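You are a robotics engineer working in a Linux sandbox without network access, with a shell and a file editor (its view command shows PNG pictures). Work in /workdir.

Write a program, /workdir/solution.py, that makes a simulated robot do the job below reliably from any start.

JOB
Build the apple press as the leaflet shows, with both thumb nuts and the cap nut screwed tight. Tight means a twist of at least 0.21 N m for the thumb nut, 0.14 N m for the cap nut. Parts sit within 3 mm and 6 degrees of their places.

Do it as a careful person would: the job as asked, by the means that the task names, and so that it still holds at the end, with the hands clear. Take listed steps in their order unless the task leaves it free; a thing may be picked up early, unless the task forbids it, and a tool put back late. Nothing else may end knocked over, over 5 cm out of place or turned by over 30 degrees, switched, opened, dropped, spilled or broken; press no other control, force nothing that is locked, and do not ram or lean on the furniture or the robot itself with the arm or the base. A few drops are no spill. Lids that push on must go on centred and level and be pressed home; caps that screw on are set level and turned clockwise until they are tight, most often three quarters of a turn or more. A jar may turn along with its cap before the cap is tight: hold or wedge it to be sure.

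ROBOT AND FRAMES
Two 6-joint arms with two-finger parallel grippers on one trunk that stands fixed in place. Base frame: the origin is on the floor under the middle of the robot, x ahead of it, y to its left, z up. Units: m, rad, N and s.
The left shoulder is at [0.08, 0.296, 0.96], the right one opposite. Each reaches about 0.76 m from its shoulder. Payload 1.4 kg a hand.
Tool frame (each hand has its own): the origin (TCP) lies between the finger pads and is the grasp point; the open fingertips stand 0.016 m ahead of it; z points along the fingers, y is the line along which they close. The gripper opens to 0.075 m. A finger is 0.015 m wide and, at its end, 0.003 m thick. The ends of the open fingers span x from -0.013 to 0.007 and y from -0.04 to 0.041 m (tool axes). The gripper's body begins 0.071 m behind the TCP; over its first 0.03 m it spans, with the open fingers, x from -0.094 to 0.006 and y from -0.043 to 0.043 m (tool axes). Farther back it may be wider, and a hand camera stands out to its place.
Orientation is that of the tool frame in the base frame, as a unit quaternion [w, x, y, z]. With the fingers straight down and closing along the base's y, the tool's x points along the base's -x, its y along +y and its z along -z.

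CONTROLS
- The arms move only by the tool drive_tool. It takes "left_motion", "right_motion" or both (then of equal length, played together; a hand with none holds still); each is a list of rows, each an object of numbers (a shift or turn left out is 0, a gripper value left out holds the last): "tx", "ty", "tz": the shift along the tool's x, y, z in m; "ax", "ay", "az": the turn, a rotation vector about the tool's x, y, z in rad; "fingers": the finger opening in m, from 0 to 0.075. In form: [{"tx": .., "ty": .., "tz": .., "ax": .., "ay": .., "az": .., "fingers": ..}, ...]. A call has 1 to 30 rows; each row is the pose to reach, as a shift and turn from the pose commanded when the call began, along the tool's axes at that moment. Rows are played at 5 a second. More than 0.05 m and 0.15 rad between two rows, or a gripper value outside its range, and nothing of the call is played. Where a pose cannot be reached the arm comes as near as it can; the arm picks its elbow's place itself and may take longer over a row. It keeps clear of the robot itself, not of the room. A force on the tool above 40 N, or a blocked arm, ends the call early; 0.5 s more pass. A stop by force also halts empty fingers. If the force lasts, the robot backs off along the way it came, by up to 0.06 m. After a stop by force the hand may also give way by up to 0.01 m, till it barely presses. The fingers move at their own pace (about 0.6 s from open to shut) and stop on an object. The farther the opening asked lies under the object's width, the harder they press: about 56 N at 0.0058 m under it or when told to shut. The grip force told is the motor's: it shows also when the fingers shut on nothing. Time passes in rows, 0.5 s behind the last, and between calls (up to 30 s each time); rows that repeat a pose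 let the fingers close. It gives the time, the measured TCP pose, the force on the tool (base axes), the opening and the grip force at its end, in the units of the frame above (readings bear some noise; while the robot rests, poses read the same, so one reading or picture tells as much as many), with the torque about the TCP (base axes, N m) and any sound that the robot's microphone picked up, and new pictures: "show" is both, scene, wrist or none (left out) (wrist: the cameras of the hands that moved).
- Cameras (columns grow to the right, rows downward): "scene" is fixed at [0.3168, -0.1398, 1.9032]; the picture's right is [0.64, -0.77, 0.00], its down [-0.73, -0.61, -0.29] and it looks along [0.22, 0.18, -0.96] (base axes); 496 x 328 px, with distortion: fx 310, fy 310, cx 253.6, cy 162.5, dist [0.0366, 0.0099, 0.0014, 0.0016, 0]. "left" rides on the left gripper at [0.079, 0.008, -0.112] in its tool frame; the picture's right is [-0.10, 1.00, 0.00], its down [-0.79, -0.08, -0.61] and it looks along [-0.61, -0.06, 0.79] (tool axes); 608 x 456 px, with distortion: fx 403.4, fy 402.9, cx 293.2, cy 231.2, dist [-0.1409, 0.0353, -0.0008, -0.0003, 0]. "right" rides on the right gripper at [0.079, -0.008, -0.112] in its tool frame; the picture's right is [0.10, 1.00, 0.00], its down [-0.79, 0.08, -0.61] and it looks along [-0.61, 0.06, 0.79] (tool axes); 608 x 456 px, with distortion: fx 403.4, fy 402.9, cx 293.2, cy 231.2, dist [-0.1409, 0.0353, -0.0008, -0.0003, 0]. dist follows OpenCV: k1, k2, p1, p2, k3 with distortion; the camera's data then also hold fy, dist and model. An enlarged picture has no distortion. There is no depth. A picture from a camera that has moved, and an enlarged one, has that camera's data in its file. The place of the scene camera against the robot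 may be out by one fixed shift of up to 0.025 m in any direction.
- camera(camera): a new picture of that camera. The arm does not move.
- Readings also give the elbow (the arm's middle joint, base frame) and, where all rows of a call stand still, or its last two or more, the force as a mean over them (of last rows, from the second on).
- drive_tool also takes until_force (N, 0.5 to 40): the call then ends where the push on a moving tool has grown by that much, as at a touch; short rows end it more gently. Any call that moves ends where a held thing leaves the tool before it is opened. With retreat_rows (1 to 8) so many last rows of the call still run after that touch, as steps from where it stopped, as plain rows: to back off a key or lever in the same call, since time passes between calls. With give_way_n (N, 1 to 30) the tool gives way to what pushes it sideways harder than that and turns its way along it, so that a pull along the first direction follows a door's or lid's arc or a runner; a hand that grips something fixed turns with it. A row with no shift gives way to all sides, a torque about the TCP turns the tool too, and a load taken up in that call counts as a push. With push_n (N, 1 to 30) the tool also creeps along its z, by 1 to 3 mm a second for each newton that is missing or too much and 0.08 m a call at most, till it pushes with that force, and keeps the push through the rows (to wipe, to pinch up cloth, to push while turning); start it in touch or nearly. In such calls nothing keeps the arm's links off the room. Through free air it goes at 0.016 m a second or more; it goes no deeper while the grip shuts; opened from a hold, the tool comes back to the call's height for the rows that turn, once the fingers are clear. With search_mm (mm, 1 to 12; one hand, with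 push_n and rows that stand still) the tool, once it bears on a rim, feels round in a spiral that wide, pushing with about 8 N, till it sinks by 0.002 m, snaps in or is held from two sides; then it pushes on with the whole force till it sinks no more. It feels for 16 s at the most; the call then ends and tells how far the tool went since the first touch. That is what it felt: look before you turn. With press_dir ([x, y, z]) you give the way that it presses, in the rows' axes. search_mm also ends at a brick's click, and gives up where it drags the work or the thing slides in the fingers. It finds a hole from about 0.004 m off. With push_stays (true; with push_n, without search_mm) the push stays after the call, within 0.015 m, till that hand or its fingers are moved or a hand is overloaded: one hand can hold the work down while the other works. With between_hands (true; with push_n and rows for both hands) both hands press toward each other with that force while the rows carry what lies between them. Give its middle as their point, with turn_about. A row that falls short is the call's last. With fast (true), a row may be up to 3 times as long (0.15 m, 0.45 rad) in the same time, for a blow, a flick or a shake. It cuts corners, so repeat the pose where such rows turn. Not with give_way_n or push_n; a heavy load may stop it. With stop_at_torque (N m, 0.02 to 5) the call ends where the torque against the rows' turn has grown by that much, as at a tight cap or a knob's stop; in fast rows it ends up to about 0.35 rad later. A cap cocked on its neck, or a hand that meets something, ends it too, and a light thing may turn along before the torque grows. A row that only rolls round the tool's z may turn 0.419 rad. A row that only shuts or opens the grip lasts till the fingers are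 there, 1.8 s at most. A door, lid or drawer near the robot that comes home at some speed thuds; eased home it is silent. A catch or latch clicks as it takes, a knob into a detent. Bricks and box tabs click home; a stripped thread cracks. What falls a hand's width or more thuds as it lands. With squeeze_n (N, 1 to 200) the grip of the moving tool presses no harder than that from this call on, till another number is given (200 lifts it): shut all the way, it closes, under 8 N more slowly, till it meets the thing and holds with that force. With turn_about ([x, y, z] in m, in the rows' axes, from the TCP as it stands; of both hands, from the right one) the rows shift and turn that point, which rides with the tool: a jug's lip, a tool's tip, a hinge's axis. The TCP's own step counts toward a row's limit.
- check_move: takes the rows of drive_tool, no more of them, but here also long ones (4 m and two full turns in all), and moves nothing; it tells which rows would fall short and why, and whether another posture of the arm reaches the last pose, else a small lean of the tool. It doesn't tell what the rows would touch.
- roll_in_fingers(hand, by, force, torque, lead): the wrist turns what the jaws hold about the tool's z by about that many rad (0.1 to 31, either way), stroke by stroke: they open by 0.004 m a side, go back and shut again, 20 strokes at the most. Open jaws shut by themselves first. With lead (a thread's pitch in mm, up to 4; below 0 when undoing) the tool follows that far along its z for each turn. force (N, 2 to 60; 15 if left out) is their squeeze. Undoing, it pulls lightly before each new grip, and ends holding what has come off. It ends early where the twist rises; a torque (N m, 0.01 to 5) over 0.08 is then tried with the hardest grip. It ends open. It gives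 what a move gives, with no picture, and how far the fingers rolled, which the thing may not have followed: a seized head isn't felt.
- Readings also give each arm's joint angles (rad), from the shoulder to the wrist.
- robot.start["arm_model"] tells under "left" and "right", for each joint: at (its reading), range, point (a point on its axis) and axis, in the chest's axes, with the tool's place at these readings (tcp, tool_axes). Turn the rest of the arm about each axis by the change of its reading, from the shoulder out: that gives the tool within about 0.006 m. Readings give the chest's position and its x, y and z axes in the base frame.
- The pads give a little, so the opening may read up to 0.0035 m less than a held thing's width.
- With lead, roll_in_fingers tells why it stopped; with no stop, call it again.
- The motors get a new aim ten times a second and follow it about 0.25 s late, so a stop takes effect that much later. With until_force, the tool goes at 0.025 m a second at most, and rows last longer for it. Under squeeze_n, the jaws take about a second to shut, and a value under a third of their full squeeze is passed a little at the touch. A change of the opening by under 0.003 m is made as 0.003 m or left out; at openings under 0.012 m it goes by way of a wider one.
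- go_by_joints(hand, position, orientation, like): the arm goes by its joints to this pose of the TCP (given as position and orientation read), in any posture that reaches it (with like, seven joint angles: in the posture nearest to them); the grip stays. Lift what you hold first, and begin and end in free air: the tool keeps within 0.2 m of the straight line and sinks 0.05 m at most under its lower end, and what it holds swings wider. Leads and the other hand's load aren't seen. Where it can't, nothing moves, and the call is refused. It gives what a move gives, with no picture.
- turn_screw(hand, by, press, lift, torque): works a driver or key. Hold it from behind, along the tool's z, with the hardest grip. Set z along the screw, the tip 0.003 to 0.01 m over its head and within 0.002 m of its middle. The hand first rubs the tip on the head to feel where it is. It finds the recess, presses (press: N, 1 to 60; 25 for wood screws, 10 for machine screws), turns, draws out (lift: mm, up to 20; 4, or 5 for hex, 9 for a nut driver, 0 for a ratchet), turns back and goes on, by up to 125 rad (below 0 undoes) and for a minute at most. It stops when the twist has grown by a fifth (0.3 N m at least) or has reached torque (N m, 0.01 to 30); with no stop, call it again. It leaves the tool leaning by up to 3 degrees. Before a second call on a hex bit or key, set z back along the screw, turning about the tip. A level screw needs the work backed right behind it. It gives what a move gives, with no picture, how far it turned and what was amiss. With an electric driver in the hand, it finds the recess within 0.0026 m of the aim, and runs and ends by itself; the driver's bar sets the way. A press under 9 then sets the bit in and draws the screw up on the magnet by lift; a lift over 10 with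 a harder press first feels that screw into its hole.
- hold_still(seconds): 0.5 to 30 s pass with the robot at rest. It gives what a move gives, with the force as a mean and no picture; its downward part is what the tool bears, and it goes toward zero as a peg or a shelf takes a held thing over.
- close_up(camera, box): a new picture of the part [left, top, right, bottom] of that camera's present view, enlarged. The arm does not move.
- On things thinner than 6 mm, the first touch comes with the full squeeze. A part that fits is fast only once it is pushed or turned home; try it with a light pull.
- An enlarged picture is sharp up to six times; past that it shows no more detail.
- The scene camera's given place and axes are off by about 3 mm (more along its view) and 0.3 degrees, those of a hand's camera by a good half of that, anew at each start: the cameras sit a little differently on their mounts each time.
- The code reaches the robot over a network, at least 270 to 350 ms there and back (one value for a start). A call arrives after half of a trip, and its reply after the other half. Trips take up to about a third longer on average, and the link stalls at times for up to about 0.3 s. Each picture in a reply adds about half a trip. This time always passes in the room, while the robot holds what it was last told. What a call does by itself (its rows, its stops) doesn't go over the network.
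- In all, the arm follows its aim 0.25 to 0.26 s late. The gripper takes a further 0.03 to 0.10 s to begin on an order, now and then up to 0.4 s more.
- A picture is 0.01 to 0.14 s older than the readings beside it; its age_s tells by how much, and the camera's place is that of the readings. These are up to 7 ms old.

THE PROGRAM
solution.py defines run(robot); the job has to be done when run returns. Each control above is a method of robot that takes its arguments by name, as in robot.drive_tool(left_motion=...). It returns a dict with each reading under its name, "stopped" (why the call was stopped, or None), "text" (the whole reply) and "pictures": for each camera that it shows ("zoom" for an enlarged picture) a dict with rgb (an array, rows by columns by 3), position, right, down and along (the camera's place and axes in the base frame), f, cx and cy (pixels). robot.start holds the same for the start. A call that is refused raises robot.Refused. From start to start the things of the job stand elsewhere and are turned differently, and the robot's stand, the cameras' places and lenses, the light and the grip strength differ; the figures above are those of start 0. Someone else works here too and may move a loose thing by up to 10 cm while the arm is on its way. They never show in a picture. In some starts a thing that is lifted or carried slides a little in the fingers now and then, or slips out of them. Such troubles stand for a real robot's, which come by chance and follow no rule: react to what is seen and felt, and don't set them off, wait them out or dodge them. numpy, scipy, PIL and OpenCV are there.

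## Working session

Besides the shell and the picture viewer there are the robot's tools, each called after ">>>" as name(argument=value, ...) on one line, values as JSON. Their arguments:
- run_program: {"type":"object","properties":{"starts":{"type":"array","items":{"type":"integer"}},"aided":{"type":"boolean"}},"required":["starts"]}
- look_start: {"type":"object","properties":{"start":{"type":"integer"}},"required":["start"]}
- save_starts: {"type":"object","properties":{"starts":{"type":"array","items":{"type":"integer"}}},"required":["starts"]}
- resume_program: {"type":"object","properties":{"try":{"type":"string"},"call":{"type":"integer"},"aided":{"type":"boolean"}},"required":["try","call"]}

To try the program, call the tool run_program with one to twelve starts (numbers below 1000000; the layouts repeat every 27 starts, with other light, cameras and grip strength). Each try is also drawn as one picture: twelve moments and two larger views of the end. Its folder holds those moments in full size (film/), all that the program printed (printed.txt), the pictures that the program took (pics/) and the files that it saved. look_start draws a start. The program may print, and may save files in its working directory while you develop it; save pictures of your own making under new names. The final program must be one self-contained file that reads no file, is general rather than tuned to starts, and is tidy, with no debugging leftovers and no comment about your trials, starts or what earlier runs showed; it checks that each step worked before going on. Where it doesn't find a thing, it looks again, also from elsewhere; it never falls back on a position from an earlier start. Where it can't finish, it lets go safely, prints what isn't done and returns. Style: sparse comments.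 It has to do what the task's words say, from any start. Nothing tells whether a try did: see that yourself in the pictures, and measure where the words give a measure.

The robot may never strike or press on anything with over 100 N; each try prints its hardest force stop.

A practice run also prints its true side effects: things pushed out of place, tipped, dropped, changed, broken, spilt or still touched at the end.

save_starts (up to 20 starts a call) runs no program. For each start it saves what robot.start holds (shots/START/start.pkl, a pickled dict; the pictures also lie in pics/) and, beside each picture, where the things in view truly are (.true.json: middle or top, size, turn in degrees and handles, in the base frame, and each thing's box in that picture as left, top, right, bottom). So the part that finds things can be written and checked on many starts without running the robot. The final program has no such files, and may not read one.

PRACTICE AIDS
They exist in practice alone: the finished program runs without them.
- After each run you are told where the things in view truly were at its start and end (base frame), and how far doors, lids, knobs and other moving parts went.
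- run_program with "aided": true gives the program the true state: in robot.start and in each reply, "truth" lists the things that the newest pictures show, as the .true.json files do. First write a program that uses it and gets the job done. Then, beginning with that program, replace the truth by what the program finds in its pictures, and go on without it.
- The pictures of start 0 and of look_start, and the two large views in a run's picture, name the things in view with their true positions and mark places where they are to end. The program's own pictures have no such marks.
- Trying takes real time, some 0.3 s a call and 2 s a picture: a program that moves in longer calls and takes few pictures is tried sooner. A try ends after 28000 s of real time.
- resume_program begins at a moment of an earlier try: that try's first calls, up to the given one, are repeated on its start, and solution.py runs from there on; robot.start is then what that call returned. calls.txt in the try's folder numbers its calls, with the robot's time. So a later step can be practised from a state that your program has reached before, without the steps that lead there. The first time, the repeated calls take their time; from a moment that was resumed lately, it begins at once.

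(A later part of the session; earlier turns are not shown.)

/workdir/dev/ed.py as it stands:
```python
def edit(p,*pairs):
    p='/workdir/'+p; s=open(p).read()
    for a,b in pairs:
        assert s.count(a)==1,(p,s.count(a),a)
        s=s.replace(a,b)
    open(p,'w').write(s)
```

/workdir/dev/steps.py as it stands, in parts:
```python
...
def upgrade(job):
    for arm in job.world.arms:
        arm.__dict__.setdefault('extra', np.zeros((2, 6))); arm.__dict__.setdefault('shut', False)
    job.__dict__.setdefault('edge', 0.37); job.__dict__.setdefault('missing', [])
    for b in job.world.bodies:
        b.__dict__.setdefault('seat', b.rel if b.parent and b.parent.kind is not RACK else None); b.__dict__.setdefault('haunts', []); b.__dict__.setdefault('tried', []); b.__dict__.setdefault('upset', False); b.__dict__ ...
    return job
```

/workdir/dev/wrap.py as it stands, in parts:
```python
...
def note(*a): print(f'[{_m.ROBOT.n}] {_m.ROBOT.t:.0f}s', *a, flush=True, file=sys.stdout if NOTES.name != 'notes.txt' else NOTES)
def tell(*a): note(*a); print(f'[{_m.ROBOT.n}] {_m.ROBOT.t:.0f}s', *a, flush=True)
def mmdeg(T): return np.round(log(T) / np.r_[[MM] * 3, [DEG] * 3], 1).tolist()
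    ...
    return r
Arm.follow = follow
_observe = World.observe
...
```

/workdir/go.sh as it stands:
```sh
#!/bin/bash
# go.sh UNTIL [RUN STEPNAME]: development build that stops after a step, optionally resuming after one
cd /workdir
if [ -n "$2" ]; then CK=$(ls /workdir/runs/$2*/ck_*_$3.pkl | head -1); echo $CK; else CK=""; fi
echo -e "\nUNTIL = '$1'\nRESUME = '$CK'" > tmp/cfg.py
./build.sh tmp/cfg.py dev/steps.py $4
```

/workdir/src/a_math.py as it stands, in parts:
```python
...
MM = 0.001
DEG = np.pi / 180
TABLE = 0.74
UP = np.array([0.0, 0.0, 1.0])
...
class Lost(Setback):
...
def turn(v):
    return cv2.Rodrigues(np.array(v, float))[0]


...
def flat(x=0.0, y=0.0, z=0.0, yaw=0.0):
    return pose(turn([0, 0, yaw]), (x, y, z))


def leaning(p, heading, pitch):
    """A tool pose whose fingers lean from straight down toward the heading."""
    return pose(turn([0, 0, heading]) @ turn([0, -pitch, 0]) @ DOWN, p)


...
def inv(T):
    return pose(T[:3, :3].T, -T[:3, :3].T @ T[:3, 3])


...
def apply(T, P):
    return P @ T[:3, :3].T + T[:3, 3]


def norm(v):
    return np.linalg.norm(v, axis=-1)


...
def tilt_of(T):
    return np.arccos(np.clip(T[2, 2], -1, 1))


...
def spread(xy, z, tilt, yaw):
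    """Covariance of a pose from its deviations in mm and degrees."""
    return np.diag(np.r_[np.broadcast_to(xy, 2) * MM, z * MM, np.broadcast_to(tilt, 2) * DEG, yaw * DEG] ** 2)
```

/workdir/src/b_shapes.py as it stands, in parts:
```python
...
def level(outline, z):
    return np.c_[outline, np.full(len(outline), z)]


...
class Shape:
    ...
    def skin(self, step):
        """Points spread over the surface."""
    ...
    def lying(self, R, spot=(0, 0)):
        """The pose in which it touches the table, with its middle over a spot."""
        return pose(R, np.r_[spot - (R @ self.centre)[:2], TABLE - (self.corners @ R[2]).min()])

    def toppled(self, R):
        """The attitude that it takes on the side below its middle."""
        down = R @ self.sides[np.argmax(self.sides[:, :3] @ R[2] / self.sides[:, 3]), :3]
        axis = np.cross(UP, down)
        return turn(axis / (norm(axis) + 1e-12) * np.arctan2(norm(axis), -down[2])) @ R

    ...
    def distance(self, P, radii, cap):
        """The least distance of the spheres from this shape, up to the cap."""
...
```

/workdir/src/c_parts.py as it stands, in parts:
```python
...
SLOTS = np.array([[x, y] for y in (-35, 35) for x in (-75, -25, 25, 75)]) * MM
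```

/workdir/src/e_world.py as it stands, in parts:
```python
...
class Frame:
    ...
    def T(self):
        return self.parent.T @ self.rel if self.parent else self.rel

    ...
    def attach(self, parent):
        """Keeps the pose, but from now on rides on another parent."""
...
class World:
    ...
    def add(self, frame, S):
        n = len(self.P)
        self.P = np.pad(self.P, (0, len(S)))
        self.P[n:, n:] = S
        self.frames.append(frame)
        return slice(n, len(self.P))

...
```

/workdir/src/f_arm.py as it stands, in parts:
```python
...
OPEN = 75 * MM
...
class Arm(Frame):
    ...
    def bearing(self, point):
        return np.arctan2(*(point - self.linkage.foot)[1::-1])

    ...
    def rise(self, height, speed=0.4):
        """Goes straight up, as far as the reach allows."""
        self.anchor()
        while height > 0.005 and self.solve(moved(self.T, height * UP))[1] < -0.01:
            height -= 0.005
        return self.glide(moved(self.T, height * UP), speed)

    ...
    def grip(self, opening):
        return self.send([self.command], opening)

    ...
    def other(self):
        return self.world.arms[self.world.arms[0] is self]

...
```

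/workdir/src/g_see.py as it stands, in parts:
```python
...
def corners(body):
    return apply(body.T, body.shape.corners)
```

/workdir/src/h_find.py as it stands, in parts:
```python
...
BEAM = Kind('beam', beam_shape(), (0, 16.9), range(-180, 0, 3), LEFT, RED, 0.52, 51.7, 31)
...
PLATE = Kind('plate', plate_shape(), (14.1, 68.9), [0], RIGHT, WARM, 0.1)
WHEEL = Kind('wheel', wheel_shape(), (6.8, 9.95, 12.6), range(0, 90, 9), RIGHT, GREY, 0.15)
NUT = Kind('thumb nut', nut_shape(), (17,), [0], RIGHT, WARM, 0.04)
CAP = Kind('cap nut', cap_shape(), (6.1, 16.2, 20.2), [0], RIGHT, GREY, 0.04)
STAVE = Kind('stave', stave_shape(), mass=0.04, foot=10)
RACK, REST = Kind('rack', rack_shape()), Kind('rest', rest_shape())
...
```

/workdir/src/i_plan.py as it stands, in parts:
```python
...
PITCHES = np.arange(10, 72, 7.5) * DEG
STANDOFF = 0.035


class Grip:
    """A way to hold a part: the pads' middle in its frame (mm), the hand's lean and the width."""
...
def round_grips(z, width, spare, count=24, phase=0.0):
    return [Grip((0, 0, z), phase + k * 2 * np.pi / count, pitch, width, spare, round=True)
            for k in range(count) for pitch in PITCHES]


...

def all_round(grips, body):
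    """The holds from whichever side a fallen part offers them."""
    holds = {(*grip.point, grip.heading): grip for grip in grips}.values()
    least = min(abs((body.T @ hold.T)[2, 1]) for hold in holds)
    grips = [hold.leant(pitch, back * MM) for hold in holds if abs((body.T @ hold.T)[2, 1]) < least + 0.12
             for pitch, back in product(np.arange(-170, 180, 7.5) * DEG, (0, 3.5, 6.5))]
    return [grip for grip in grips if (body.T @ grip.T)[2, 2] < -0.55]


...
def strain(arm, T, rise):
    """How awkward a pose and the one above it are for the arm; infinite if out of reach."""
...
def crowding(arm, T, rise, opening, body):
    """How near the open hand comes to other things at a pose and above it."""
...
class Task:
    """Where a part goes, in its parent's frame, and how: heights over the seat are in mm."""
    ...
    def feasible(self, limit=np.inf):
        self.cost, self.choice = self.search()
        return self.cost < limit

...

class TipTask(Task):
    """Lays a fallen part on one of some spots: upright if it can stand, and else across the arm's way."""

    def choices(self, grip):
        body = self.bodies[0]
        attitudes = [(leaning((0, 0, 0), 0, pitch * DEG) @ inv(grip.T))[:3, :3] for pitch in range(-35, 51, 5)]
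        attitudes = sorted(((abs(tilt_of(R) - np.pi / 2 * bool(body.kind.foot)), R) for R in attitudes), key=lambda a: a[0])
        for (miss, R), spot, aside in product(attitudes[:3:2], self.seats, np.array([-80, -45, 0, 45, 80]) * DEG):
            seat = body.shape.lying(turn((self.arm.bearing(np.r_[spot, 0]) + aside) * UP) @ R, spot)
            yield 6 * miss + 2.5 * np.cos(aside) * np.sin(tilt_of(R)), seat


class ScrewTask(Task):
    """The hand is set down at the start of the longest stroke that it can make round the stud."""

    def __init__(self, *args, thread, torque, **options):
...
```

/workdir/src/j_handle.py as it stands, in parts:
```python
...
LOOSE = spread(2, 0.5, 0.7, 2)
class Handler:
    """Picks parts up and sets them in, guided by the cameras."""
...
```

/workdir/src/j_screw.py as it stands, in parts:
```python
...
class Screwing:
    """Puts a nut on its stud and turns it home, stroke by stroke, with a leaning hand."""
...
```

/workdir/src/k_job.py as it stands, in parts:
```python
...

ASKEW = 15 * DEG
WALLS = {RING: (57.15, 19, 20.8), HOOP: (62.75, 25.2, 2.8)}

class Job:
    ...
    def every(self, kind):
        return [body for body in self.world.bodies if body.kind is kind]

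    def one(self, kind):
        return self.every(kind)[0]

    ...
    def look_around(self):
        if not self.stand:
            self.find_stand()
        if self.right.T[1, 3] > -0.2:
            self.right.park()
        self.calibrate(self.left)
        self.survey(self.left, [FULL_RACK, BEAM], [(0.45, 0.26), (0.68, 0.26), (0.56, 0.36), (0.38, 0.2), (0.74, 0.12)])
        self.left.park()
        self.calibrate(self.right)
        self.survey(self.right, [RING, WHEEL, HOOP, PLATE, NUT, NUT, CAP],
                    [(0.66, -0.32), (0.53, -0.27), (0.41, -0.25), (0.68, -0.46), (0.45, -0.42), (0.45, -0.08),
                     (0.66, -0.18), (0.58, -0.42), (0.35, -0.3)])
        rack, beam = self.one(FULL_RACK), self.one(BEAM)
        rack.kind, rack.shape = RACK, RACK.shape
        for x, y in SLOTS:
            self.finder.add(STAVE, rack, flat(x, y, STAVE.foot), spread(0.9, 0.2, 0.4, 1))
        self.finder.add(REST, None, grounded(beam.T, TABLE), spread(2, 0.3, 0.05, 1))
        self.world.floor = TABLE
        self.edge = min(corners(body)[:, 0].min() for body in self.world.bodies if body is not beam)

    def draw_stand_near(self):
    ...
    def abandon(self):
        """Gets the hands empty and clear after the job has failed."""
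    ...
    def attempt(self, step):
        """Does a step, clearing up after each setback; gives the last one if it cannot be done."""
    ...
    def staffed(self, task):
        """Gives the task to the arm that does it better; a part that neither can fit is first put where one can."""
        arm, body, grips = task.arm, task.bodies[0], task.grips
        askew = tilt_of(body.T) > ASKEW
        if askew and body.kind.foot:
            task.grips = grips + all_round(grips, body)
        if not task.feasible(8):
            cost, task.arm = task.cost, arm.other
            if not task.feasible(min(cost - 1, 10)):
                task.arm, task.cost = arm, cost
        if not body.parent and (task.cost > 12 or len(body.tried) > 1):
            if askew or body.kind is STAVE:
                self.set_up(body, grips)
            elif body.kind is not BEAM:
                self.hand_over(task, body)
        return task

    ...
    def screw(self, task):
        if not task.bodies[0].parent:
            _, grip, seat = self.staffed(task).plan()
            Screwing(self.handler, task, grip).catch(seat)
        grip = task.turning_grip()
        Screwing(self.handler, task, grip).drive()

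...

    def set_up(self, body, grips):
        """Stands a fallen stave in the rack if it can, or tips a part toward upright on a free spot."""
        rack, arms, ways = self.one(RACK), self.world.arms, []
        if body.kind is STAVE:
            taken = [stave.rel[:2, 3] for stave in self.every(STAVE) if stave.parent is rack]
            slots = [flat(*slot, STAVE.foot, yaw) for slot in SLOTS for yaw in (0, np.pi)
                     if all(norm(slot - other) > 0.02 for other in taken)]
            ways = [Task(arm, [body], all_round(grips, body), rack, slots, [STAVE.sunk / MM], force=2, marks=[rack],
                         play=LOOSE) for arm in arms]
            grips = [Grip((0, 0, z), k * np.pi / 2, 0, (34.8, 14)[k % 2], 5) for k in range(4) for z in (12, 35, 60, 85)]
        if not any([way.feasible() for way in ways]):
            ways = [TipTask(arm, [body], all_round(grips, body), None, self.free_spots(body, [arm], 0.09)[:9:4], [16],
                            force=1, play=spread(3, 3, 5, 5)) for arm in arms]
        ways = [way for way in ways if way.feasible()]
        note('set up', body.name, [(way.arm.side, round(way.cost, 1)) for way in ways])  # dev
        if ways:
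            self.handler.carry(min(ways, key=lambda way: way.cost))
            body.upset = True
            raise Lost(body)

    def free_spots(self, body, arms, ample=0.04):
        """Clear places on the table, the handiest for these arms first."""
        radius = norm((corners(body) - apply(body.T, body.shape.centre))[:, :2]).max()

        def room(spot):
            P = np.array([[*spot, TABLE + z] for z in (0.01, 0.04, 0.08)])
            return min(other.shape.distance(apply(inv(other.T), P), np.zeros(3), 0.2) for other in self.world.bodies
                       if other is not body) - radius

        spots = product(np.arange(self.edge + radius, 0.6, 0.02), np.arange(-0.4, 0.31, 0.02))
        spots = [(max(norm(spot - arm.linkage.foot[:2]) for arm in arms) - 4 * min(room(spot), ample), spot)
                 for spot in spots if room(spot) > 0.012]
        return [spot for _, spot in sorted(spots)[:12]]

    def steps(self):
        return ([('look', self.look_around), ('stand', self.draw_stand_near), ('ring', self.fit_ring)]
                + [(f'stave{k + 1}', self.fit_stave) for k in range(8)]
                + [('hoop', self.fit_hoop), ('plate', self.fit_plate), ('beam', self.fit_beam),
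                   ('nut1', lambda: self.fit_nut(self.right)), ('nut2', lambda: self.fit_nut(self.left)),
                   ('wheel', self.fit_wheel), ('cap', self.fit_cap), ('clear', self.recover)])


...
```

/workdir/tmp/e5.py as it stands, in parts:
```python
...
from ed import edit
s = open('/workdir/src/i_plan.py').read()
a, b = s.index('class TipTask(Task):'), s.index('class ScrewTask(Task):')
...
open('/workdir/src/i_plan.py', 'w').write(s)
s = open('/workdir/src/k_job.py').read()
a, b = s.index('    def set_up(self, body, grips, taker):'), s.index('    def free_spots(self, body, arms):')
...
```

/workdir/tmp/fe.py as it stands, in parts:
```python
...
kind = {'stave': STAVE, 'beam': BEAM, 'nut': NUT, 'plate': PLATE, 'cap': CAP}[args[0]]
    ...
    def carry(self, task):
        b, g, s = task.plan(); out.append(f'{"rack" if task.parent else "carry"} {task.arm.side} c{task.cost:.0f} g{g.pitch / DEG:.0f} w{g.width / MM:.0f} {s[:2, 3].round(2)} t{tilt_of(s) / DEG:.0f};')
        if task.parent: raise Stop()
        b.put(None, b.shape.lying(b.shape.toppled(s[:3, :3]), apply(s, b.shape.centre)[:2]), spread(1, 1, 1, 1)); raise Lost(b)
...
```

```bash
cd /workdir; cat tmp/fe1.txt; cp -r src bak/c9; python - <<'EOF'
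exec(open('/workdir/dev/ed.py').read())
edit('src/i_plan.py',
('''class TipTask(Task):
    """Lays a fallen part on one of some spots: upright if it can stand, and else across the arm's way."""

    def choices(self, grip):
        body = self.bodies[0]
        attitudes = [(leaning((0, 0, 0), 0, pitch * DEG) @ inv(grip.T))[:3, :3] for pitch in range(-35, 51, 5)]
        attitudes = sorted(((abs(tilt_of(R) - np.pi / 2 * bool(body.kind.foot)), R) for R in attitudes), key=lambda a: a[0])
        for (miss, R), spot, aside in product(attitudes[:3:2], self.seats, np.array([-80, -45, 0, 45, 80]) * DEG):
            seat = body.shape.lying(turn((self.arm.bearing(np.r_[spot, 0]) + aside) * UP) @ R, spot)
            yield 6 * miss + 2.5 * np.cos(aside) * np.sin(tilt_of(R)), seat
''',
'''class TipTask(Task):
    """Sets a fallen part down on one of some spots so that it ends nearer to upright."""

    def choices(self, grip):
        shape, tilt = self.bodies[0].shape, tilt_of(self.bodies[0].T)
        attitudes = [(leaning((0, 0, 0), 0, pitch * DEG) @ inv(grip.T))[:3, :3] for pitch in range(-35, 51, 5)]
        attitudes = [R for R in sorted(attitudes, key=tilt_of)[:5:2] if tilt_of(shape.toppled(R)) < tilt - ASKEW]
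        for R, spot, aside in product(attitudes, self.seats, np.array([-80, -45, 0, 45, 80]) * DEG):
            seat = shape.lying(turn((self.arm.bearing(np.r_[spot, 0]) + aside) * UP) @ R, spot)
            yield 6 * tilt_of(R) + 2.5 * np.cos(aside) * np.sin(tilt_of(R)), seat


def easiest(tasks):
    return min((task for task in tasks if task.feasible()), key=lambda task: task.cost, default=None)
'''),
('''STANDOFF = 0.035
''','''STANDOFF = 0.035
ASKEW = 15 * DEG
'''),
('''def all_round(grips, body):''','''def shaft_grips():
    """Holds anywhere along a fallen stave, that serve only to move it."""
    return [Grip((0, 0, z), k * np.pi / 2, 0, (34.8, 14)[k % 2], 5) for k in range(4) for z in (12, 35, 60, 85)]


def all_round(grips, body):'''))
s=open('/workdir/src/k_job.py').read()
a=s.index('    def set_up(self, body, grips):'); b=s.index('    def free_spots(')
s=s[:a]+'''    def rightings(self, task, grips):
        """The tasks that would stand a fallen part up from where it lies: in its place, in the rack or on the table."""
        body, rack = task.bodies[0], self.one(RACK)
        holds = all_round(grips, body)
        taken = [stave.rel[:2, 3] for stave in self.every(STAVE) if stave.parent is rack]
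        slots = [flat(*slot, STAVE.foot, yaw) for slot in SLOTS for yaw in (0, np.pi)
                 if all(norm(slot - other) > 0.02 for other in taken)]
        for arm in self.world.arms:
            if body.kind.foot:
                direct = copy(task)
                direct.arm, direct.grips = arm, holds
                yield direct
            else:
                yield TipTask(arm, [body], holds, None, self.free_spots(body, [arm], 0.09)[::4], [16], force=1, play=ADRIFT)
            if body.kind is STAVE:
                yield Task(arm, [body], holds, rack, slots, [STAVE.sunk / MM], force=2, marks=[rack], play=LOOSE)

    def shifting(self, task, grips):
        """A task that lays a fallen part where it can be stood up from."""
        body = task.bodies[0]
        home, R = body.rel, body.shape.toppled(body.rel[:3, :3])
        holds = all_round(shaft_grips() if body.kind is STAVE else grips, body)
        for aside, arm in product(np.array([80, -80, 45, -45, 120, -120]) * DEG, self.world.arms):
            for spot in self.free_spots(body, [arm], 0.09)[::4]:
                yaw = arm.bearing(np.r_[spot, 0]) + aside - np.arctan2(R[1, 2], R[0, 2])
                seat = body.shape.lying(turn(yaw * UP) @ R, spot)
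                carry = Task(arm, [body], holds, None, [seat], [16], force=1, play=ADRIFT)
                if carry.feasible():
                    body.rel = seat
                    fine = any(way.feasible(12) for way in self.rightings(task, grips))
                    body.rel = home
                    if fine:
                        return carry
        return None

    def set_up(self, task, grips):
        body = task.bodies[0]
        way = easiest(self.rightings(task, grips)) or self.shifting(task, grips)
        if way:
            self.handler.carry(way)
            body.upset = True
            # It may have toppled as it was let go, so it has to be sought again.
            raise Lost(body)

'''+s[b:]
s=s.replace("self.set_up(body, grips)","self.set_up(task, grips)").replace("ASKEW = 15 * DEG\n","ADRIFT = spread(3, 3, 5, 5)\n")
open('/workdir/src/k_job.py','w').write(s)
EOF
./go.sh clear; cd tmp/w1; pkill -f fe.py; sed -i "s/if task.parent: raise Stop()/if task.parent: raise Stop()/" ../fe.py; (timeout 560 python ../fe.py stave 20 2 v > ../fe1.txt 2>&1 &) ; timeout 300 python ../fe.py plate 6 1 v > ../fe2.txt 2>&1; timeout 250 python ../fe.py nut 5 1 v > ../fe3.txt 2>&1; sleep 5; cat ../fe1.txt ../fe2.txt ../fe3.txt
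```

```text
039_start76 stave6 gap 21 [0.38 0.29] tilt 90 top dir 83 up 0 direct left c4 g70 w35 2s
038_start39 ring gap 5 [0.58 0.23] tilt 90 top dir 62 up 0 FAIL no grip for the stave | left 180 84 0 [] | right 180 0 0 [] 8s
039_start57 stave1 gap 5 [0.39 0.08] tilt 90 top dir -60 up 1 carry right c3 g-80 w14 [ 0.59 -0.35] t90; direct right c2 g55 w14 18s
039_start57 ring gap 36 [0.44 0.46] tilt 90 top dir 129 up 0 direct left c4 g78 w35 4s
039_start55 stave6 gap 13 [0.44 0.11] tilt 90 top dir -8 up 0 carry right c6 g115 w35 [ 0.43 -0.34] t90; direct right c5 g85 w35 11s
038_start40 stave2 gap 35 [0.61 0.12] tilt 90 top dir 147 up 0 FAIL no grip for the stave | left 180 36 0 [] | right 180 0 0 [] 5s
038_start46 stave6 gap 10 [0.41 0.06] tilt 90 top dir 92 up 0 rack left c5 g-65 w35 [-0.08 -0.04] t0; 5s
039_start69 ring gap 9 [0.52 0.14] tilt 90 top dir -160 up 0 FAIL no grip for the stave | left 180 54 0 [] | right 180 24 0 [] 44s
038_start40 ring gap 14 [0.38 0.14] tilt 90 top dir 15 up 0 FAIL no grip for the stave | left 180 66 6 [130, 138] | right 180 30 6 [130, 138] 17s
038_start40 stave4 gap 9 [0.4 0.1] tilt 90 top dir 5 up 0 FAIL no grip for the stave | left 180 60 11 [115, 123, 130, 138] | right 180 33 11 [115, 123, 130, 138] 18s
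039_start72 stave2 gap 21 [0.41 0.16] tilt 90 top dir 128 up 0 direct left c5 g-65 w35 2s
039_start74 stave3 gap 18 [ 0.38 -0.09] tilt 90 top dir -97 up 1 direct right c4 g55 w14 2s
039_start61 ring gap 14 [0.39 0.25] tilt 90 top dir 88 up 0 direct left c4 g70 w35 4s
039_start70 stave5 gap 15 [0.45 0.12] tilt 90 top dir -159 up 0 direct left c5 g-58 w35 3s
038_start51 ring gap 17 [0.38 0.12] tilt 90 top dir 34 up 0 FAIL no grip for the stave | left 180 117 28 [-125, -117, -110, -102, -95, 123, 130, 138] | right 180 30 10 [123, 130, 138] 41s
038_start52 ring gap 6 [0.6  0.12] tilt 90 top dir 4 up 1 FAIL no grip for the stave | left 270 34 3 [123] | right 270 0 0 [] 16s
038_start44 stave2 gap 8 [0.41 0.14] tilt 90 top dir 148 up 0 direct left c7 g-50 w35 3s
039_start76 stave2 gap 46 [ 0.7  -0.03] tilt 90 top dir -29 up 0 FAIL no grip for the stave | left 180 0 0 [] | right 180 0 0 [] 14s
038_start45 ring gap 13 [0.38 0.11] tilt 90 top dir -96 up 0 FAIL no grip for the stave | left 180 125 50 [-125, -117, -110, -102, -95, -88, 92, 100, 108, 115, 123, 130, 138] | right 180 48 14 [-88, -80, -72, -65] 21s
039_start67 stave6 gap 11 [0.38 0.14] tilt 90 top dir 63 up 0 direct left c4 g85 w35 2s
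039_start70 stave4 gap 6 [0.55 0.12] tilt 90 top dir -23 up 0 FAIL no grip for the stave | left 180 30 0 [] | right 180 0 0 [] 16s
039_start70 ring gap 8 [0.65 0.04] tilt 90 top dir -45 up 0 FAIL no grip for the stave | left 180 6 0 [] | right 180 0 0 [] 13s
039_start77 stave1 gap 11 [0.4  0.21] tilt 90 top dir -83 up 1 direct left c2 g63 w14 3s
039_start74 stave1 gap 18 [0.4  0.13] tilt 90 top dir 115 up 1 direct left c3 g-42 w14 1s
039_start72 stave3 gap 18 [0.38 0.17] tilt 90 top dir 18 up 0 FAIL no grip for the stave | left 180 68 6 [130, 138] | right 180 23 6 [130, 138] 15s
039_start76 hoop gap 12 [ 0.5  -0.15] tilt 122 top dir 46 up 1 FAIL no grip for the plate | left 174 0 0 [] | right 174 48 9 [160, 168, 175] 19s
038_start52 hoop gap 7 [ 0.45 -0.26] tilt 122 top dir 155 up 1 carry right c8 g-72 w27 [ 0.43 -0.2 ] t38; direct right c0 g32 w27 7s
038_start50 hoop gap 36 [ 0.42 -0.18] tilt 122 top dir 84 up 1 FAIL no grip for the plate | left 174 24 9 [-102, -95, -88] | right 174 128 63 [-155, -148, -140, -132, -125, -117, -110, 130, 138, 145, 152, 160, 168, 175] 35s
038_start51 hoop gap 25 [ 0.4  -0.17] tilt 122 top dir 93 up 0 carry right c12 g115 w27 [ 0.57 -0.23] t65; carry right c5 g115 w27 [ 0.59 -0.17] t122; carry right c10 g85 w27 [ 0.56 -0.22] t35; direct right c0 g32 w27 38s
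039_start77 hoop gap 17 [ 0.49 -0.18] tilt 122 top dir 158 up 1 carry right c8 g-72 w27 [ 0.44 -0.28] t38; direct right c0 g32 w27 7s
039_start76 beam gap 40 [ 0.46 -0.14] tilt 90 top dir 81 up 0 carry right c13 g123 w30 [ 0.45 -0.15] t73; screw 11s
038_start39 beam gap 17 [ 0.54 -0.11] tilt 180 top dir -155 up 2 FAIL no grip for the thumb nut | left 1008 66 0 [] | right 1008 355 0 [] 138s
038_start50 beam gap 35 [ 0.64 -0.05] tilt 180 top dir 177 up 2 FAIL no grip for the thumb nut | left 1008 24 0 [] | right 1008 67 0 [] 45s
039_start61 beam gap 80 [ 0.58 -0.19] tilt 180 top dir -9 up 2 carry right c22 g168 w30 [ 0.39 -0.19] t118; screw 12s
```

```bash
cd /workdir; cat >> tmp/fe.py <<'EOF'
    if 'FAIL' in out[0] and len(args) > 4:
        holds = all_round(shaft_grips() if kind is STAVE else {NUT: round_grips(13, 29.5, 9), BEAM: round_grips(34, 15.8, 9), PLATE: round_grips(63.5, 27, 9)}[kind], body)
        for arm in job.world.arms:
            free = [g for g in holds if strain(arm, body.T @ g.T, STANDOFF) < np.inf and crowding(arm, body.T @ g.T, STANDOFF, g.opening, body) < np.inf]
            print('   ', arm.side, len(free), sorted({round(g.pitch / DEG) for g in free}), np.round(job.free_spots(body, [arm], 0.09)[::4], 2).tolist(), 'edge', round(job.edge, 3))
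        for b in job.world.bodies:
            if not b.parent: print('     ', b.name, b.T[:2, 3].round(2), end='')
        print()
EOF
cd tmp/w1; timeout 500 python ../fe.py stave 12 2 v v
```

```text
038_start46 stave6 gap 10 [0.41 0.06] tilt 90 top dir 92 up 0 rack left c5 g-65 w35 [-0.08 -0.04] t0; 4s
039_start69 ring gap 9 [0.52 0.14] tilt 90 top dir -160 up 0 FAIL no grip for the stave | left 180 54 0 [] | right 180 24 0 [] 33s
    left 10 [-80, -72, -65] [[0.56, 0.18], [0.52, -0.34], [0.58, -0.28]] edge 0.327
    right 0 [] [[0.52, -0.34], [0.52, -0.32], [0.58, -0.3]] edge 0.327
      stand [ 0.52 -0.01]      rack [0.46 0.27]      beam [0.67 0.29]      hoop [ 0.66 -0.44]      thumb nut [ 0.54 -0.19]      plate [ 0.38 -0.15]      thumb nut [ 0.46 -0.15]      wheel [ 0.38 -0.37]      cap nut [ 0.44 -0.26]      stave [0.58 0.16]      rest [0.67 0.29]
038_start40 ring gap 14 [0.38 0.14] tilt 90 top dir 15 up 0 FAIL no grip for the stave | left 180 66 6 [130, 138] | right 180 30 6 [130, 138] 16s
    left 44 [-125, 78, 85, 92, 100, 108, 115, 123, 130, 138] [] edge 0.4
    right 34 [100, 108, 115, 123, 130, 138] [] edge 0.4
      stand [ 0.5  -0.01]      rack [0.48 0.29]      beam [0.65 0.31]      hoop [ 0.67 -0.4 ]      thumb nut [ 0.54 -0.21]      thumb nut [ 0.56 -0.27]      cap nut [ 0.57 -0.36]      wheel [ 0.46 -0.36]      plate [ 0.45 -0.16]      stave [0.33 0.12]      rest [0.65 0.31]
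038_start40 stave4 gap 9 [0.4 0.1] tilt 90 top dir 5 up 0 FAIL no grip for the stave | left 180 60 11 [115, 123, 130, 138] | right 180 33 11 [115, 123, 130, 138] 15s
    left 46 [85, 92, 100, 108, 115, 123, 130, 138] [] edge 0.4
    right 42 [92, 100, 108, 115, 123, 130, 138] [] edge 0.4
      stand [ 0.5  -0.01]      rack [0.48 0.29]      beam [0.65 0.31]      hoop [ 0.67 -0.4 ]      thumb nut [ 0.54 -0.21]      thumb nut [ 0.56 -0.27]      cap nut [ 0.57 -0.36]      wheel [ 0.46 -0.36]      plate [ 0.45 -0.17]      stave [0.35 0.1 ]      rest [0.65 0.31]
039_start72 stave2 gap 21 [0.41 0.16] tilt 90 top dir 128 up 0 direct left c5 g-65 w35 2s
039_start74 stave3 gap 18 [ 0.38 -0.09] tilt 90 top dir -97 up 1 direct right c4 g55 w14 2s
039_start61 ring gap 14 [0.39 0.25] tilt 90 top dir 88 up 0 direct left c4 g70 w35 2s
039_start70 stave5 gap 15 [0.45 0.12] tilt 90 top dir -159 up 0 direct left c5 g-58 w35 2s
038_start51 ring gap 17 [0.38 0.12] tilt 90 top dir 34 up 0 FAIL no grip for the stave | left 180 117 28 [-125, -117, -110, -102, -95, 123, 130, 138] | right 180 30 10 [123, 130, 138] 32s
    left 96 [-125, -117, -110, -102, -95, -88, -80, 78, 85, 92, 100, 108, 115, 123, 130, 138] [[0.58, -0.2], [0.58, -0.18]] edge 0.386
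    right 40 [92, 100, 108, 115, 123, 130, 138] [[0.58, -0.2], [0.56, -0.18]] edge 0.386
      stand [ 0.5  -0.01]      rack [0.5  0.26]      beam [0.66 0.26]      hoop [ 0.69 -0.47]      cap nut [ 0.55 -0.41]      wheel [ 0.45 -0.42]      plate [ 0.43 -0.15]      thumb nut [ 0.51 -0.27]      thumb nut [ 0.41 -0.26]      stave [0.34 0.09]      rest [0.66 0.26]
038_start52 ring gap 6 [0.6  0.12] tilt 90 top dir 4 up 1 FAIL no grip for the stave | left 270 34 3 [123] | right 270 0 0 [] 11s
    left 8 [108, 115, 123] [] edge 0.372
    right 0 [] [] edge 0.372
      stand [ 0.51 -0.01]      rack [0.44 0.29]      beam [0.64 0.24]      hoop [ 0.69 -0.43]      thumb nut [ 0.55 -0.29]      thumb nut [ 0.54 -0.19]      cap nut [ 0.55 -0.36]      wheel [ 0.45 -0.36]      plate [ 0.42 -0.21]      stave [0.55 0.11]      rest [0.64 0.24]
038_start44 stave2 gap 8 [0.41 0.14] tilt 90 top dir 148 up 0 direct left c7 g-50 w35 2s
039_start76 stave2 gap 46 [ 0.7  -0.03] tilt 90 top dir -29 up 0 FAIL no grip for the stave | left 180 0 0 [] | right 180 0 0 [] 11s
    left 0 [] [] edge 0.398
    right 0 [] [] edge 0.398
      rack [0.48 0.3 ]      beam [0.78 0.3 ]      hoop [ 0.66 -0.36]      thumb nut [ 0.54 -0.22]      thumb nut [ 0.54 -0.17]      cap nut [ 0.55 -0.33]      wheel [ 0.45 -0.29]      plate [ 0.44 -0.15]      stave [0.65 0.  ]      rest [0.78 0.3 ]      stand [0.52 0.01]
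```

```bash
cd /workdir; python - <<'EOF'
s=open('/workdir/src/k_job.py').read()
a=s.index('    def shifting(self'); b=s.index('    def set_up(')
s=s[:a]+'''    def shifting(self, task, grips):
        """A task that lays a fallen part where it can be stood up from."""
        body = task.bodies[0]
        home, level_R = body.rel, body.shape.toppled(body.rel[:3, :3])
        holds = all_round(shaft_grips() if body.kind is STAVE else grips, body)
        for heading, arm in product(np.array([90, -90, 60, -60, 120, -120]) * DEG, self.world.arms):
            R = turn((heading - np.arctan2(level_R[1, 2], level_R[0, 2])) * UP) @ level_R
            for spot in self.free_spots(body, [arm], R=R)[::4]:
                seat = body.shape.lying(R, spot)
                carry = Task(arm, [body], holds, None, [seat], [16], force=1, play=ADRIFT)
                if carry.feasible():
                    body.rel = seat
                    fine = any(way.feasible(12) for way in self.rightings(task, grips))
                    body.rel = home
                    if fine:
                        return carry
        return None

'''+s[b:]
a=s.index('    def free_spots(self'); b=s.index('    def steps(')
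s=s[:a]+'''    def free_spots(self, body, arms, ample=0.04, R=None):
        """Clear places on the table for a part in the attitude R, or else at any yaw; the handiest first."""
        outline, radius = np.zeros((1, 2)), norm((corners(body) - apply(body.T, body.shape.centre))[:, :2]).max()
        if R is not None:
            outline, radius = apply(body.shape.lying(R), body.shape.skin(12 * MM))[:, :2], 0
        others = [(other.shape, inv(other.T)) for other in self.world.bodies if other is not body]
        spots = []
        for spot in product(np.arange(self.edge + radius - outline[:, 0].min(), 0.6, 0.02), np.arange(-0.4, 0.41, 0.02)):
            P = np.vstack([level(outline + spot, TABLE + z) for z in (0.01, 0.04, 0.08)])
            room = min(shape.distance(apply(T, P), np.full(len(P), radius), ample) for shape, T in others)
            if room > 0.012:
                spots.append((max(norm(spot - arm.linkage.foot[:2]) for arm in arms) - 4 * room, spot))
        return [spot for _, spot in sorted(spots)[:12]]

'''+s[b:]
open('/workdir/src/k_job.py','w').write(s)
EOF
./go.sh clear; cd tmp/w1;  (timeout 560 python ../fe.py stave 20 2 v > ../fe1.txt 2>&1 &) ; timeout 560 python ../fe.py stave 20 3 v > ../fe2.txt 2>&1; sleep 20; cat ../fe1.txt ../fe2.txt
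```

```text
038_start46 stave6 gap 10 [0.41 0.06] tilt 90 top dir 92 up 0 rack left c5 g-65 w35 [-0.08 -0.04] t0; 5s
039_start69 ring gap 9 [0.52 0.14] tilt 90 top dir -160 up 0 carry left c4 g-80 w35 [0.34 0.3 ] t90; direct left c4 g78 w35 13s
038_start40 ring gap 14 [0.38 0.14] tilt 90 top dir 15 up 0 carry left c5 g78 w35 [0.58 0.46] t90; direct left c10 g-72 w35 17s
038_start40 stave4 gap 9 [0.4 0.1] tilt 90 top dir 5 up 0 carry left c5 g85 w35 [0.58 0.46] t90; direct left c7 g85 w35 18s
039_start72 stave2 gap 21 [0.41 0.16] tilt 90 top dir 128 up 0 direct left c5 g-65 w35 2s
039_start74 stave3 gap 18 [ 0.38 -0.09] tilt 90 top dir -97 up 1 direct right c4 g55 w14 2s
039_start61 ring gap 14 [0.39 0.25] tilt 90 top dir 88 up 0 direct left c4 g70 w35 4s
039_start70 stave5 gap 15 [0.45 0.12] tilt 90 top dir -159 up 0 direct left c5 g-58 w35 3s
038_start51 ring gap 17 [0.38 0.12] tilt 90 top dir 34 up 0 carry left c7 g78 w35 [0.4  0.24] t90; direct left c5 g85 w35 40s
038_start52 ring gap 6 [0.6  0.12] tilt 90 top dir 4 up 1 carry left c7 g108 w14 [0.56 0.14] t90; direct left c3 g85 w14 11s
038_start44 stave2 gap 8 [0.41 0.14] tilt 90 top dir 148 up 0 direct left c7 g-50 w35 2s
039_start76 stave2 gap 46 [ 0.7  -0.03] tilt 90 top dir -29 up 0 FAIL no grip for the stave | left 180 0 0 [] | right 180 0 0 [] 21s
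038_start45 ring gap 13 [0.38 0.11] tilt 90 top dir -96 up 0 carry left c5 g-95 w35 [0.4  0.12] t90; direct left c8 g-65 w35 18s
039_start67 stave6 gap 11 [0.38 0.14] tilt 90 top dir 63 up 0 direct left c4 g85 w35 2s
039_start70 stave4 gap 6 [0.55 0.12] tilt 90 top dir -23 up 0 FAIL no grip for the stave | left 180 30 0 [] | right 180 0 0 [] 26s
039_start70 ring gap 8 [0.65 0.04] tilt 90 top dir -45 up 0 carry left c8 g138 w35 [0.4  0.34] t90; direct left c4 g78 w35 6s
039_start77 stave1 gap 11 [0.4  0.21] tilt 90 top dir -83 up 1 direct left c2 g63 w14 2s
039_start74 stave1 gap 18 [0.4  0.13] tilt 90 top dir 115 up 1 direct left c3 g-42 w14 1s
039_start72 stave3 gap 18 [0.38 0.17] tilt 90 top dir 18 up 0 carry left c5 g78 w35 [0.4  0.08] t90; direct left c6 g-72 w35 6s
038_start41 stave6 gap 52 [0.71 0.08] tilt 90 top dir 50 up 1 FAIL no grip for the stave | left 270 0 0 [] | right 270 0 0 [] 25s
039_start76 stave6 gap 4 [0.53 0.14] tilt 90 top dir -30 up 0 carry left c7 g100 w35 [0.6  0.14] t90; direct left c4 g70 w35 5s
038_start44 stave3 gap 5 [0.58 0.21] tilt 90 top dir -116 up 0 carry left c5 g92 w35 [0.39 0.34] t90; direct left c4 g63 w35 12s
038_start40 stave6 gap 8 [0.42 0.4 ] tilt 90 top dir 20 up 1 direct left c5 g85 w7 1s
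038_start50 ring gap 38 [0.64 0.15] tilt 90 top dir 26 up 0 carry left c5 g115 w35 [0.4  0.28] t90; direct left c4 g78 w35 7s
038_start41 stave5 gap 14 [0.63 0.12] tilt 90 top dir -135 up 1 FAIL no grip for the stave | left 270 63 0 [] | right 270 12 0 [] 49s
039_start61 stave3 gap 7 [0.47 0.42] tilt 90 top dir 54 up 0 direct left c5 g85 w35 1s
039_start57 stave5 gap 5 [0.41 0.42] tilt 90 top dir 152 up 0 direct left c6 g55 w35 1s
039_start61 stave7 gap 20 [0.61 0.32] tilt 90 top dir -121 up 0 direct left c6 g78 w35 2s
039_start57 stave6 gap 6 [0.4  0.11] tilt 90 top dir -83 up 0 carry right c4 g-72 w35 [ 0.55 -0.46] t90; direct right c4 g63 w35 11s
038_start46 ring gap 37 [0.39 0.15] tilt 90 top dir -72 up 1 direct left c3 g85 w14 1s
039_start72 stave5 gap 15 [0.47 0.1 ] tilt 90 top dir 6 up 1 carry left c4 g92 w14 [0.39 0.12] t90; direct left c5 g-65 w14 6s
038_start40 stave3 gap 12 [0.6  0.12] tilt 106 top dir 40 up 0 FAIL no grip for the stave | left 186 18 0 [] | right 186 0 0 [] 27s
039_start61 stave6 gap 11 [0.48 0.43] tilt 90 top dir -100 up 1 direct left c4 g-50 w7 2s
038_start48 ring gap 21 [0.48 0.2 ] tilt 90 top dir -89 up 0 carry left c7 g-95 w35 [ 0.33 -0.08] t90; direct left c7 g-58 w35 20s
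039_start55 stave7 gap 7 [0.44 0.12] tilt 90 top dir 5 up 0 carry left c4 g92 w35 [0.58 0.34] t90; rack left c8 g-80 w35 [-0.08 -0.04] t0; 8s
038_start40 stave4 gap 18 [0.62 0.1 ] tilt 90 top dir -1 up 1 FAIL no grip for the stave | left 270 33 0 [] | right 270 0 0 [] 24s
039_start68 ring gap 17 [0.4  0.18] tilt 90 top dir 103 up 0 direct left c4 g63 w35 2s
038_start49 stave3 gap 8 [0.42 0.14] tilt 90 top dir -124 up 0 direct left c4 g78 w35 2s
039_start76 stave5 gap 19 [0.38 0.14] tilt 90 top dir -14 up 0 carry left c4 g78 w35 [0.6  0.14] t90; direct left c4 g70 w35 8s
```

```bash
cd /workdir; python - <<'EOF'
exec(open('/workdir/dev/ed.py').read())
edit('src/k_job.py',
('''        self.edge = min(corners(body)[:, 0].min() for body in self.world.bodies if body is not beam)
''','''        spread_out = np.vstack([corners(body) for body in self.world.bodies if body is not beam])
        self.surely_table = spread_out[:, :2].min(0), np.array([0.66, spread_out[:, 1].max()])
'''),
('''        spots = []
        for spot in product(np.arange(self.edge + radius - outline[:, 0].min(), 0.6, 0.02), np.arange(-0.4, 0.41, 0.02)):
''','''        low, high = self.surely_table - np.array([outline.min(0) - radius, outline.max(0) + radius])
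        spots = []
        for spot in product(np.arange(low[0], min(high[0], 0.6), 0.02), np.arange(low[1], high[1], 0.02)):
'''),
("np.array([0.66, spread_out[:, 1].max()])","spread_out[:, :2].max(0)"),
("np.arange(low[0], min(high[0], 0.6), 0.02)","np.arange(low[0], 0.6, 0.02)"))
edit('dev/steps.py',("job.__dict__.setdefault('edge', 0.37);","job.__dict__.setdefault('surely_table', (np.array([job.__dict__.get('edge', 0.37), -0.5]), np.array([0.8, 0.4])));"))
EOF
cat > dev/drop.py <<'EOF'

# experiment: parts are let go on their way, to try the recovery
SKIP = ('stave3', 'stave4', 'stave5', 'stave6', 'stave7', 'stave8', 'hoop', 'nut2')
DROPS = {'rng': None, 'step': None, 'done': set()}
_approach = Handler.approach
def approach(self, task, body, seat, *later):
    rng = DROPS['rng']
    if DROPS['step'] in DROPS['which'] and DROPS['step'] not in DROPS['done']:
        DROPS['done'].add(DROPS['step'])
        arm = task.arm
        def follow(path, *a, **k):
            del arm.follow
            arm.follow(path[:max(int(len(path) * rng.uniform(0.25, 0.75)), 2)], *a, **k)
            tell('DROPPING', body.name, mmdeg(body.T)[:3])
            arm.grip(min(arm.width + 0.02, OPEN)); arm.rise(0.01); arm.grip(0)
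            body.attach(None); arm.held = None; body.upset = True
            raise Lost(body)
        arm.follow = follow
    return _approach(self, task, body, seat, *later)
Handler.approach = approach
def drive(self):
    self.nut.seat = self.seat; self.arm.grip(self.wide); self.arm.rise(0.03)
Screwing.drive = drive
def run(robot):
    job = Job(robot)
    rng = DROPS['rng'] = np.random.default_rng(int(abs(robot.start['left_position'][0]) * 1e4))
    DROPS['which'] = {'stave1', 'stave2', 'plate', 'nut1', 'cap', 'wheel'} | ({'ring'} if rng.random() < 0.5 else set()) | ({'beam'} if rng.random() < 0.3 else set())
    job.fit_cap = lambda: job.screw(ScrewTask(job.right, job.every(CAP), round_grips(13.5, 26.5, 9), job.one(BEAM), [flat(z=64 * MM)], [7.2], thread=1.25, torque=0.14, marks=[job.stand, job.one(BEAM), job.one(WHEEL)]))
    for name, step in job.steps():
        if name in SKIP: continue
        DROPS['step'] = name
        note('STEP', name)
        trouble = job.attempt(step)
        if trouble:
            tell('GAVE UP', name, trouble); job.abandon()
            if name in ('look', 'ring', 'beam', 'wheel'): break
            for body in job.missing: body.kind.name != 'stave' and tell('  missing', body.name)
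            job.missing.clear()
            if name.startswith('stave'):
                for b in job.every(STAVE):
                    if b.parent is None: b.seat = flat(1, 1)
        elif name in DROPS['done']: tell('RECOVERED', name)
        job.progress += 1
    tell('END', name, f'real {time.time() - T0:.0f}')
EOF
sed -i "s/^Arm.follow = follow/Arm.follow = _follow2 = follow/" dev/wrap.py; sed -i 's/        def follow(path, \*a, \*\*k):/        def cut(path, *a, **k):/; s/        arm.follow = follow/        arm.follow = cut/' dev/drop.py; ./go.sh clear "" "" dev/drop.py; cd tmp/w1; timeout 200 python ../fe.py stave 4 2 v; timeout 300 python ../rum0.py 2>&1 | tail -20
```

```text
038_start46 stave6 gap 10 [0.41 0.06] tilt 90 top dir 92 up 0 rack left c5 g-65 w35 [-0.08 -0.04] t0; 3s
039_start69 ring gap 9 [0.52 0.14] tilt 90 top dir -160 up 0 carry left c5 g-72 w35 [0.34 0.28] t90; direct left c4 g78 w35 9s
038_start40 ring gap 14 [0.38 0.14] tilt 90 top dir 15 up 0 carry right c6 g100 w35 [ 0.54 -0.5 ] t90; direct right c4 g78 w35 9s
038_start40 stave4 gap 9 [0.4 0.1] tilt 90 top dir 5 up 0 carry left c5 g92 w35 [0.58 0.28] t90; rack left c9 g-80 w35 [0.08 0.04] t0; 7s
1544.0 [502.6, 18.0, 827.4, 49.8, -2.5, -131.3] 39 -> 0.49 371 [502.9, 18.8, 819.6, 29.8, 2.0, -134.5] 23
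1411.0 [498.1, 22.1, 829.2, 47.1, 30.1, -119.7] 46 -> 0.44 348 [508.5, 24.7, 822.9, 65.1, 35.4, -120.8] 59
1378.0 [494.8, 17.1, 845.1, 74.9, 19.0, -115.8] 63 -> 0.44 368 [497.7, 16.6, 840.1, 69.5, 37.9, -113.5] 65
1286.0 [461.2, 12.7, 846.8, 34.8, -45.9, 5.8] 58 -> 0.42 437 [458.2, 9.0, 848.5, 44.1, -60.4, 16.3] 74
[0] 0s   see right f403 stand: n=275 q=0.73 s=1.7 ok [-0.8, -0.5, 1.4, 0.0, 0.1, -0.1] 0.25s
times 0.3897395849999974 0.7955248320000017 8.802867318 3.696076439999999
1775.0 [502.7, 25.2, 792.5, 1.7, -9.7, -3.7] 10 -> 0.83 304 [499.6, 20.2, 797.8, 3.0, -2.9, 0.3] 4
1506.0 [501.1, -8.2, 818.9, -21.4, -1.1, 81.7] 20 -> 0.59 302 [498.9, -5.1, 817.5, -17.2, 1.5, 82.1] 16
1416.0 [492.8, 10.6, 807.7, -3.0, 12.5, -92.4] 11 -> 0.83 317 [499.5, 20.0, 797.9, 4.5, -0.0, -89.7] 4
1345.0 [500.7, 10.2, 823.5, 4.7, -24.0, -4.4] 24 -> 0.61 318 [499.5, 7.8, 818.6, 1.9, -13.4, -2.5] 14
1315.0 [502.8, 13.0, 817.0, 2.7, -46.8, 131.5] 37 -> 0.53 323 [500.1, 8.0, 815.9, -4.2, -32.9, 131.8] 26
1298.0 [474.6, -5.5, 838.9, 3.4, -60.3, 128.9] 47 -> 0.45 413 [471.7, -3.7, 832.1, 9.9, -46.9, 135.9] 37
[0] 0s   see right f403 stand: n=135 q=0.73 s=7.4 ok [-3.3, -2.6, 1.7, 0.0, 0.3, -0.0] 0.21s
times 0.3662043209999979 0.5305223519999984 10.676075237000006 1.084544171999994
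2768.0 [604.4, -413.6, 756.0, 140.2, 112.9, -0.0] 180 -> 0.78 42 [609.0, -415.6, 751.4, -143.6, -104.1, -2.2] 177
2496.0 [595.8, -413.2, 761.1, -140.5, 70.4, -28.2] 151 -> 0.66 46 [602.2, -411.5, 756.8, 155.7, -84.1, 22.2] 166
2462.0 [601.1, -411.9, 740.0, -0.0, -0.0, -97.9] 0 -> 0.73 36 [605.6, -413.2, 734.8, 2.4, -0.9, -99.5] 2
2397.0 [596.6, -410.1, 760.7, -134.4, 109.2, -37.7] 155 -> 0.65 45 [600.7, -411.2, 757.2, -126.4, 118.5, -27.1] 162
2301.0 [598.3, -414.7, 744.6, 0.8, -29.8, -106.7] 26 -> 0.75 36 [604.1, -413.0, 746.4, 26.0, -40.5, -107.1] 41
1351.0 [535.4, -206.6, 770.0, 92.3, 37.2, -97.8] 84 -> 0.67 38 [546.4, -208.3, 754.6, 95.7, 32.4, -130.6] 75
```

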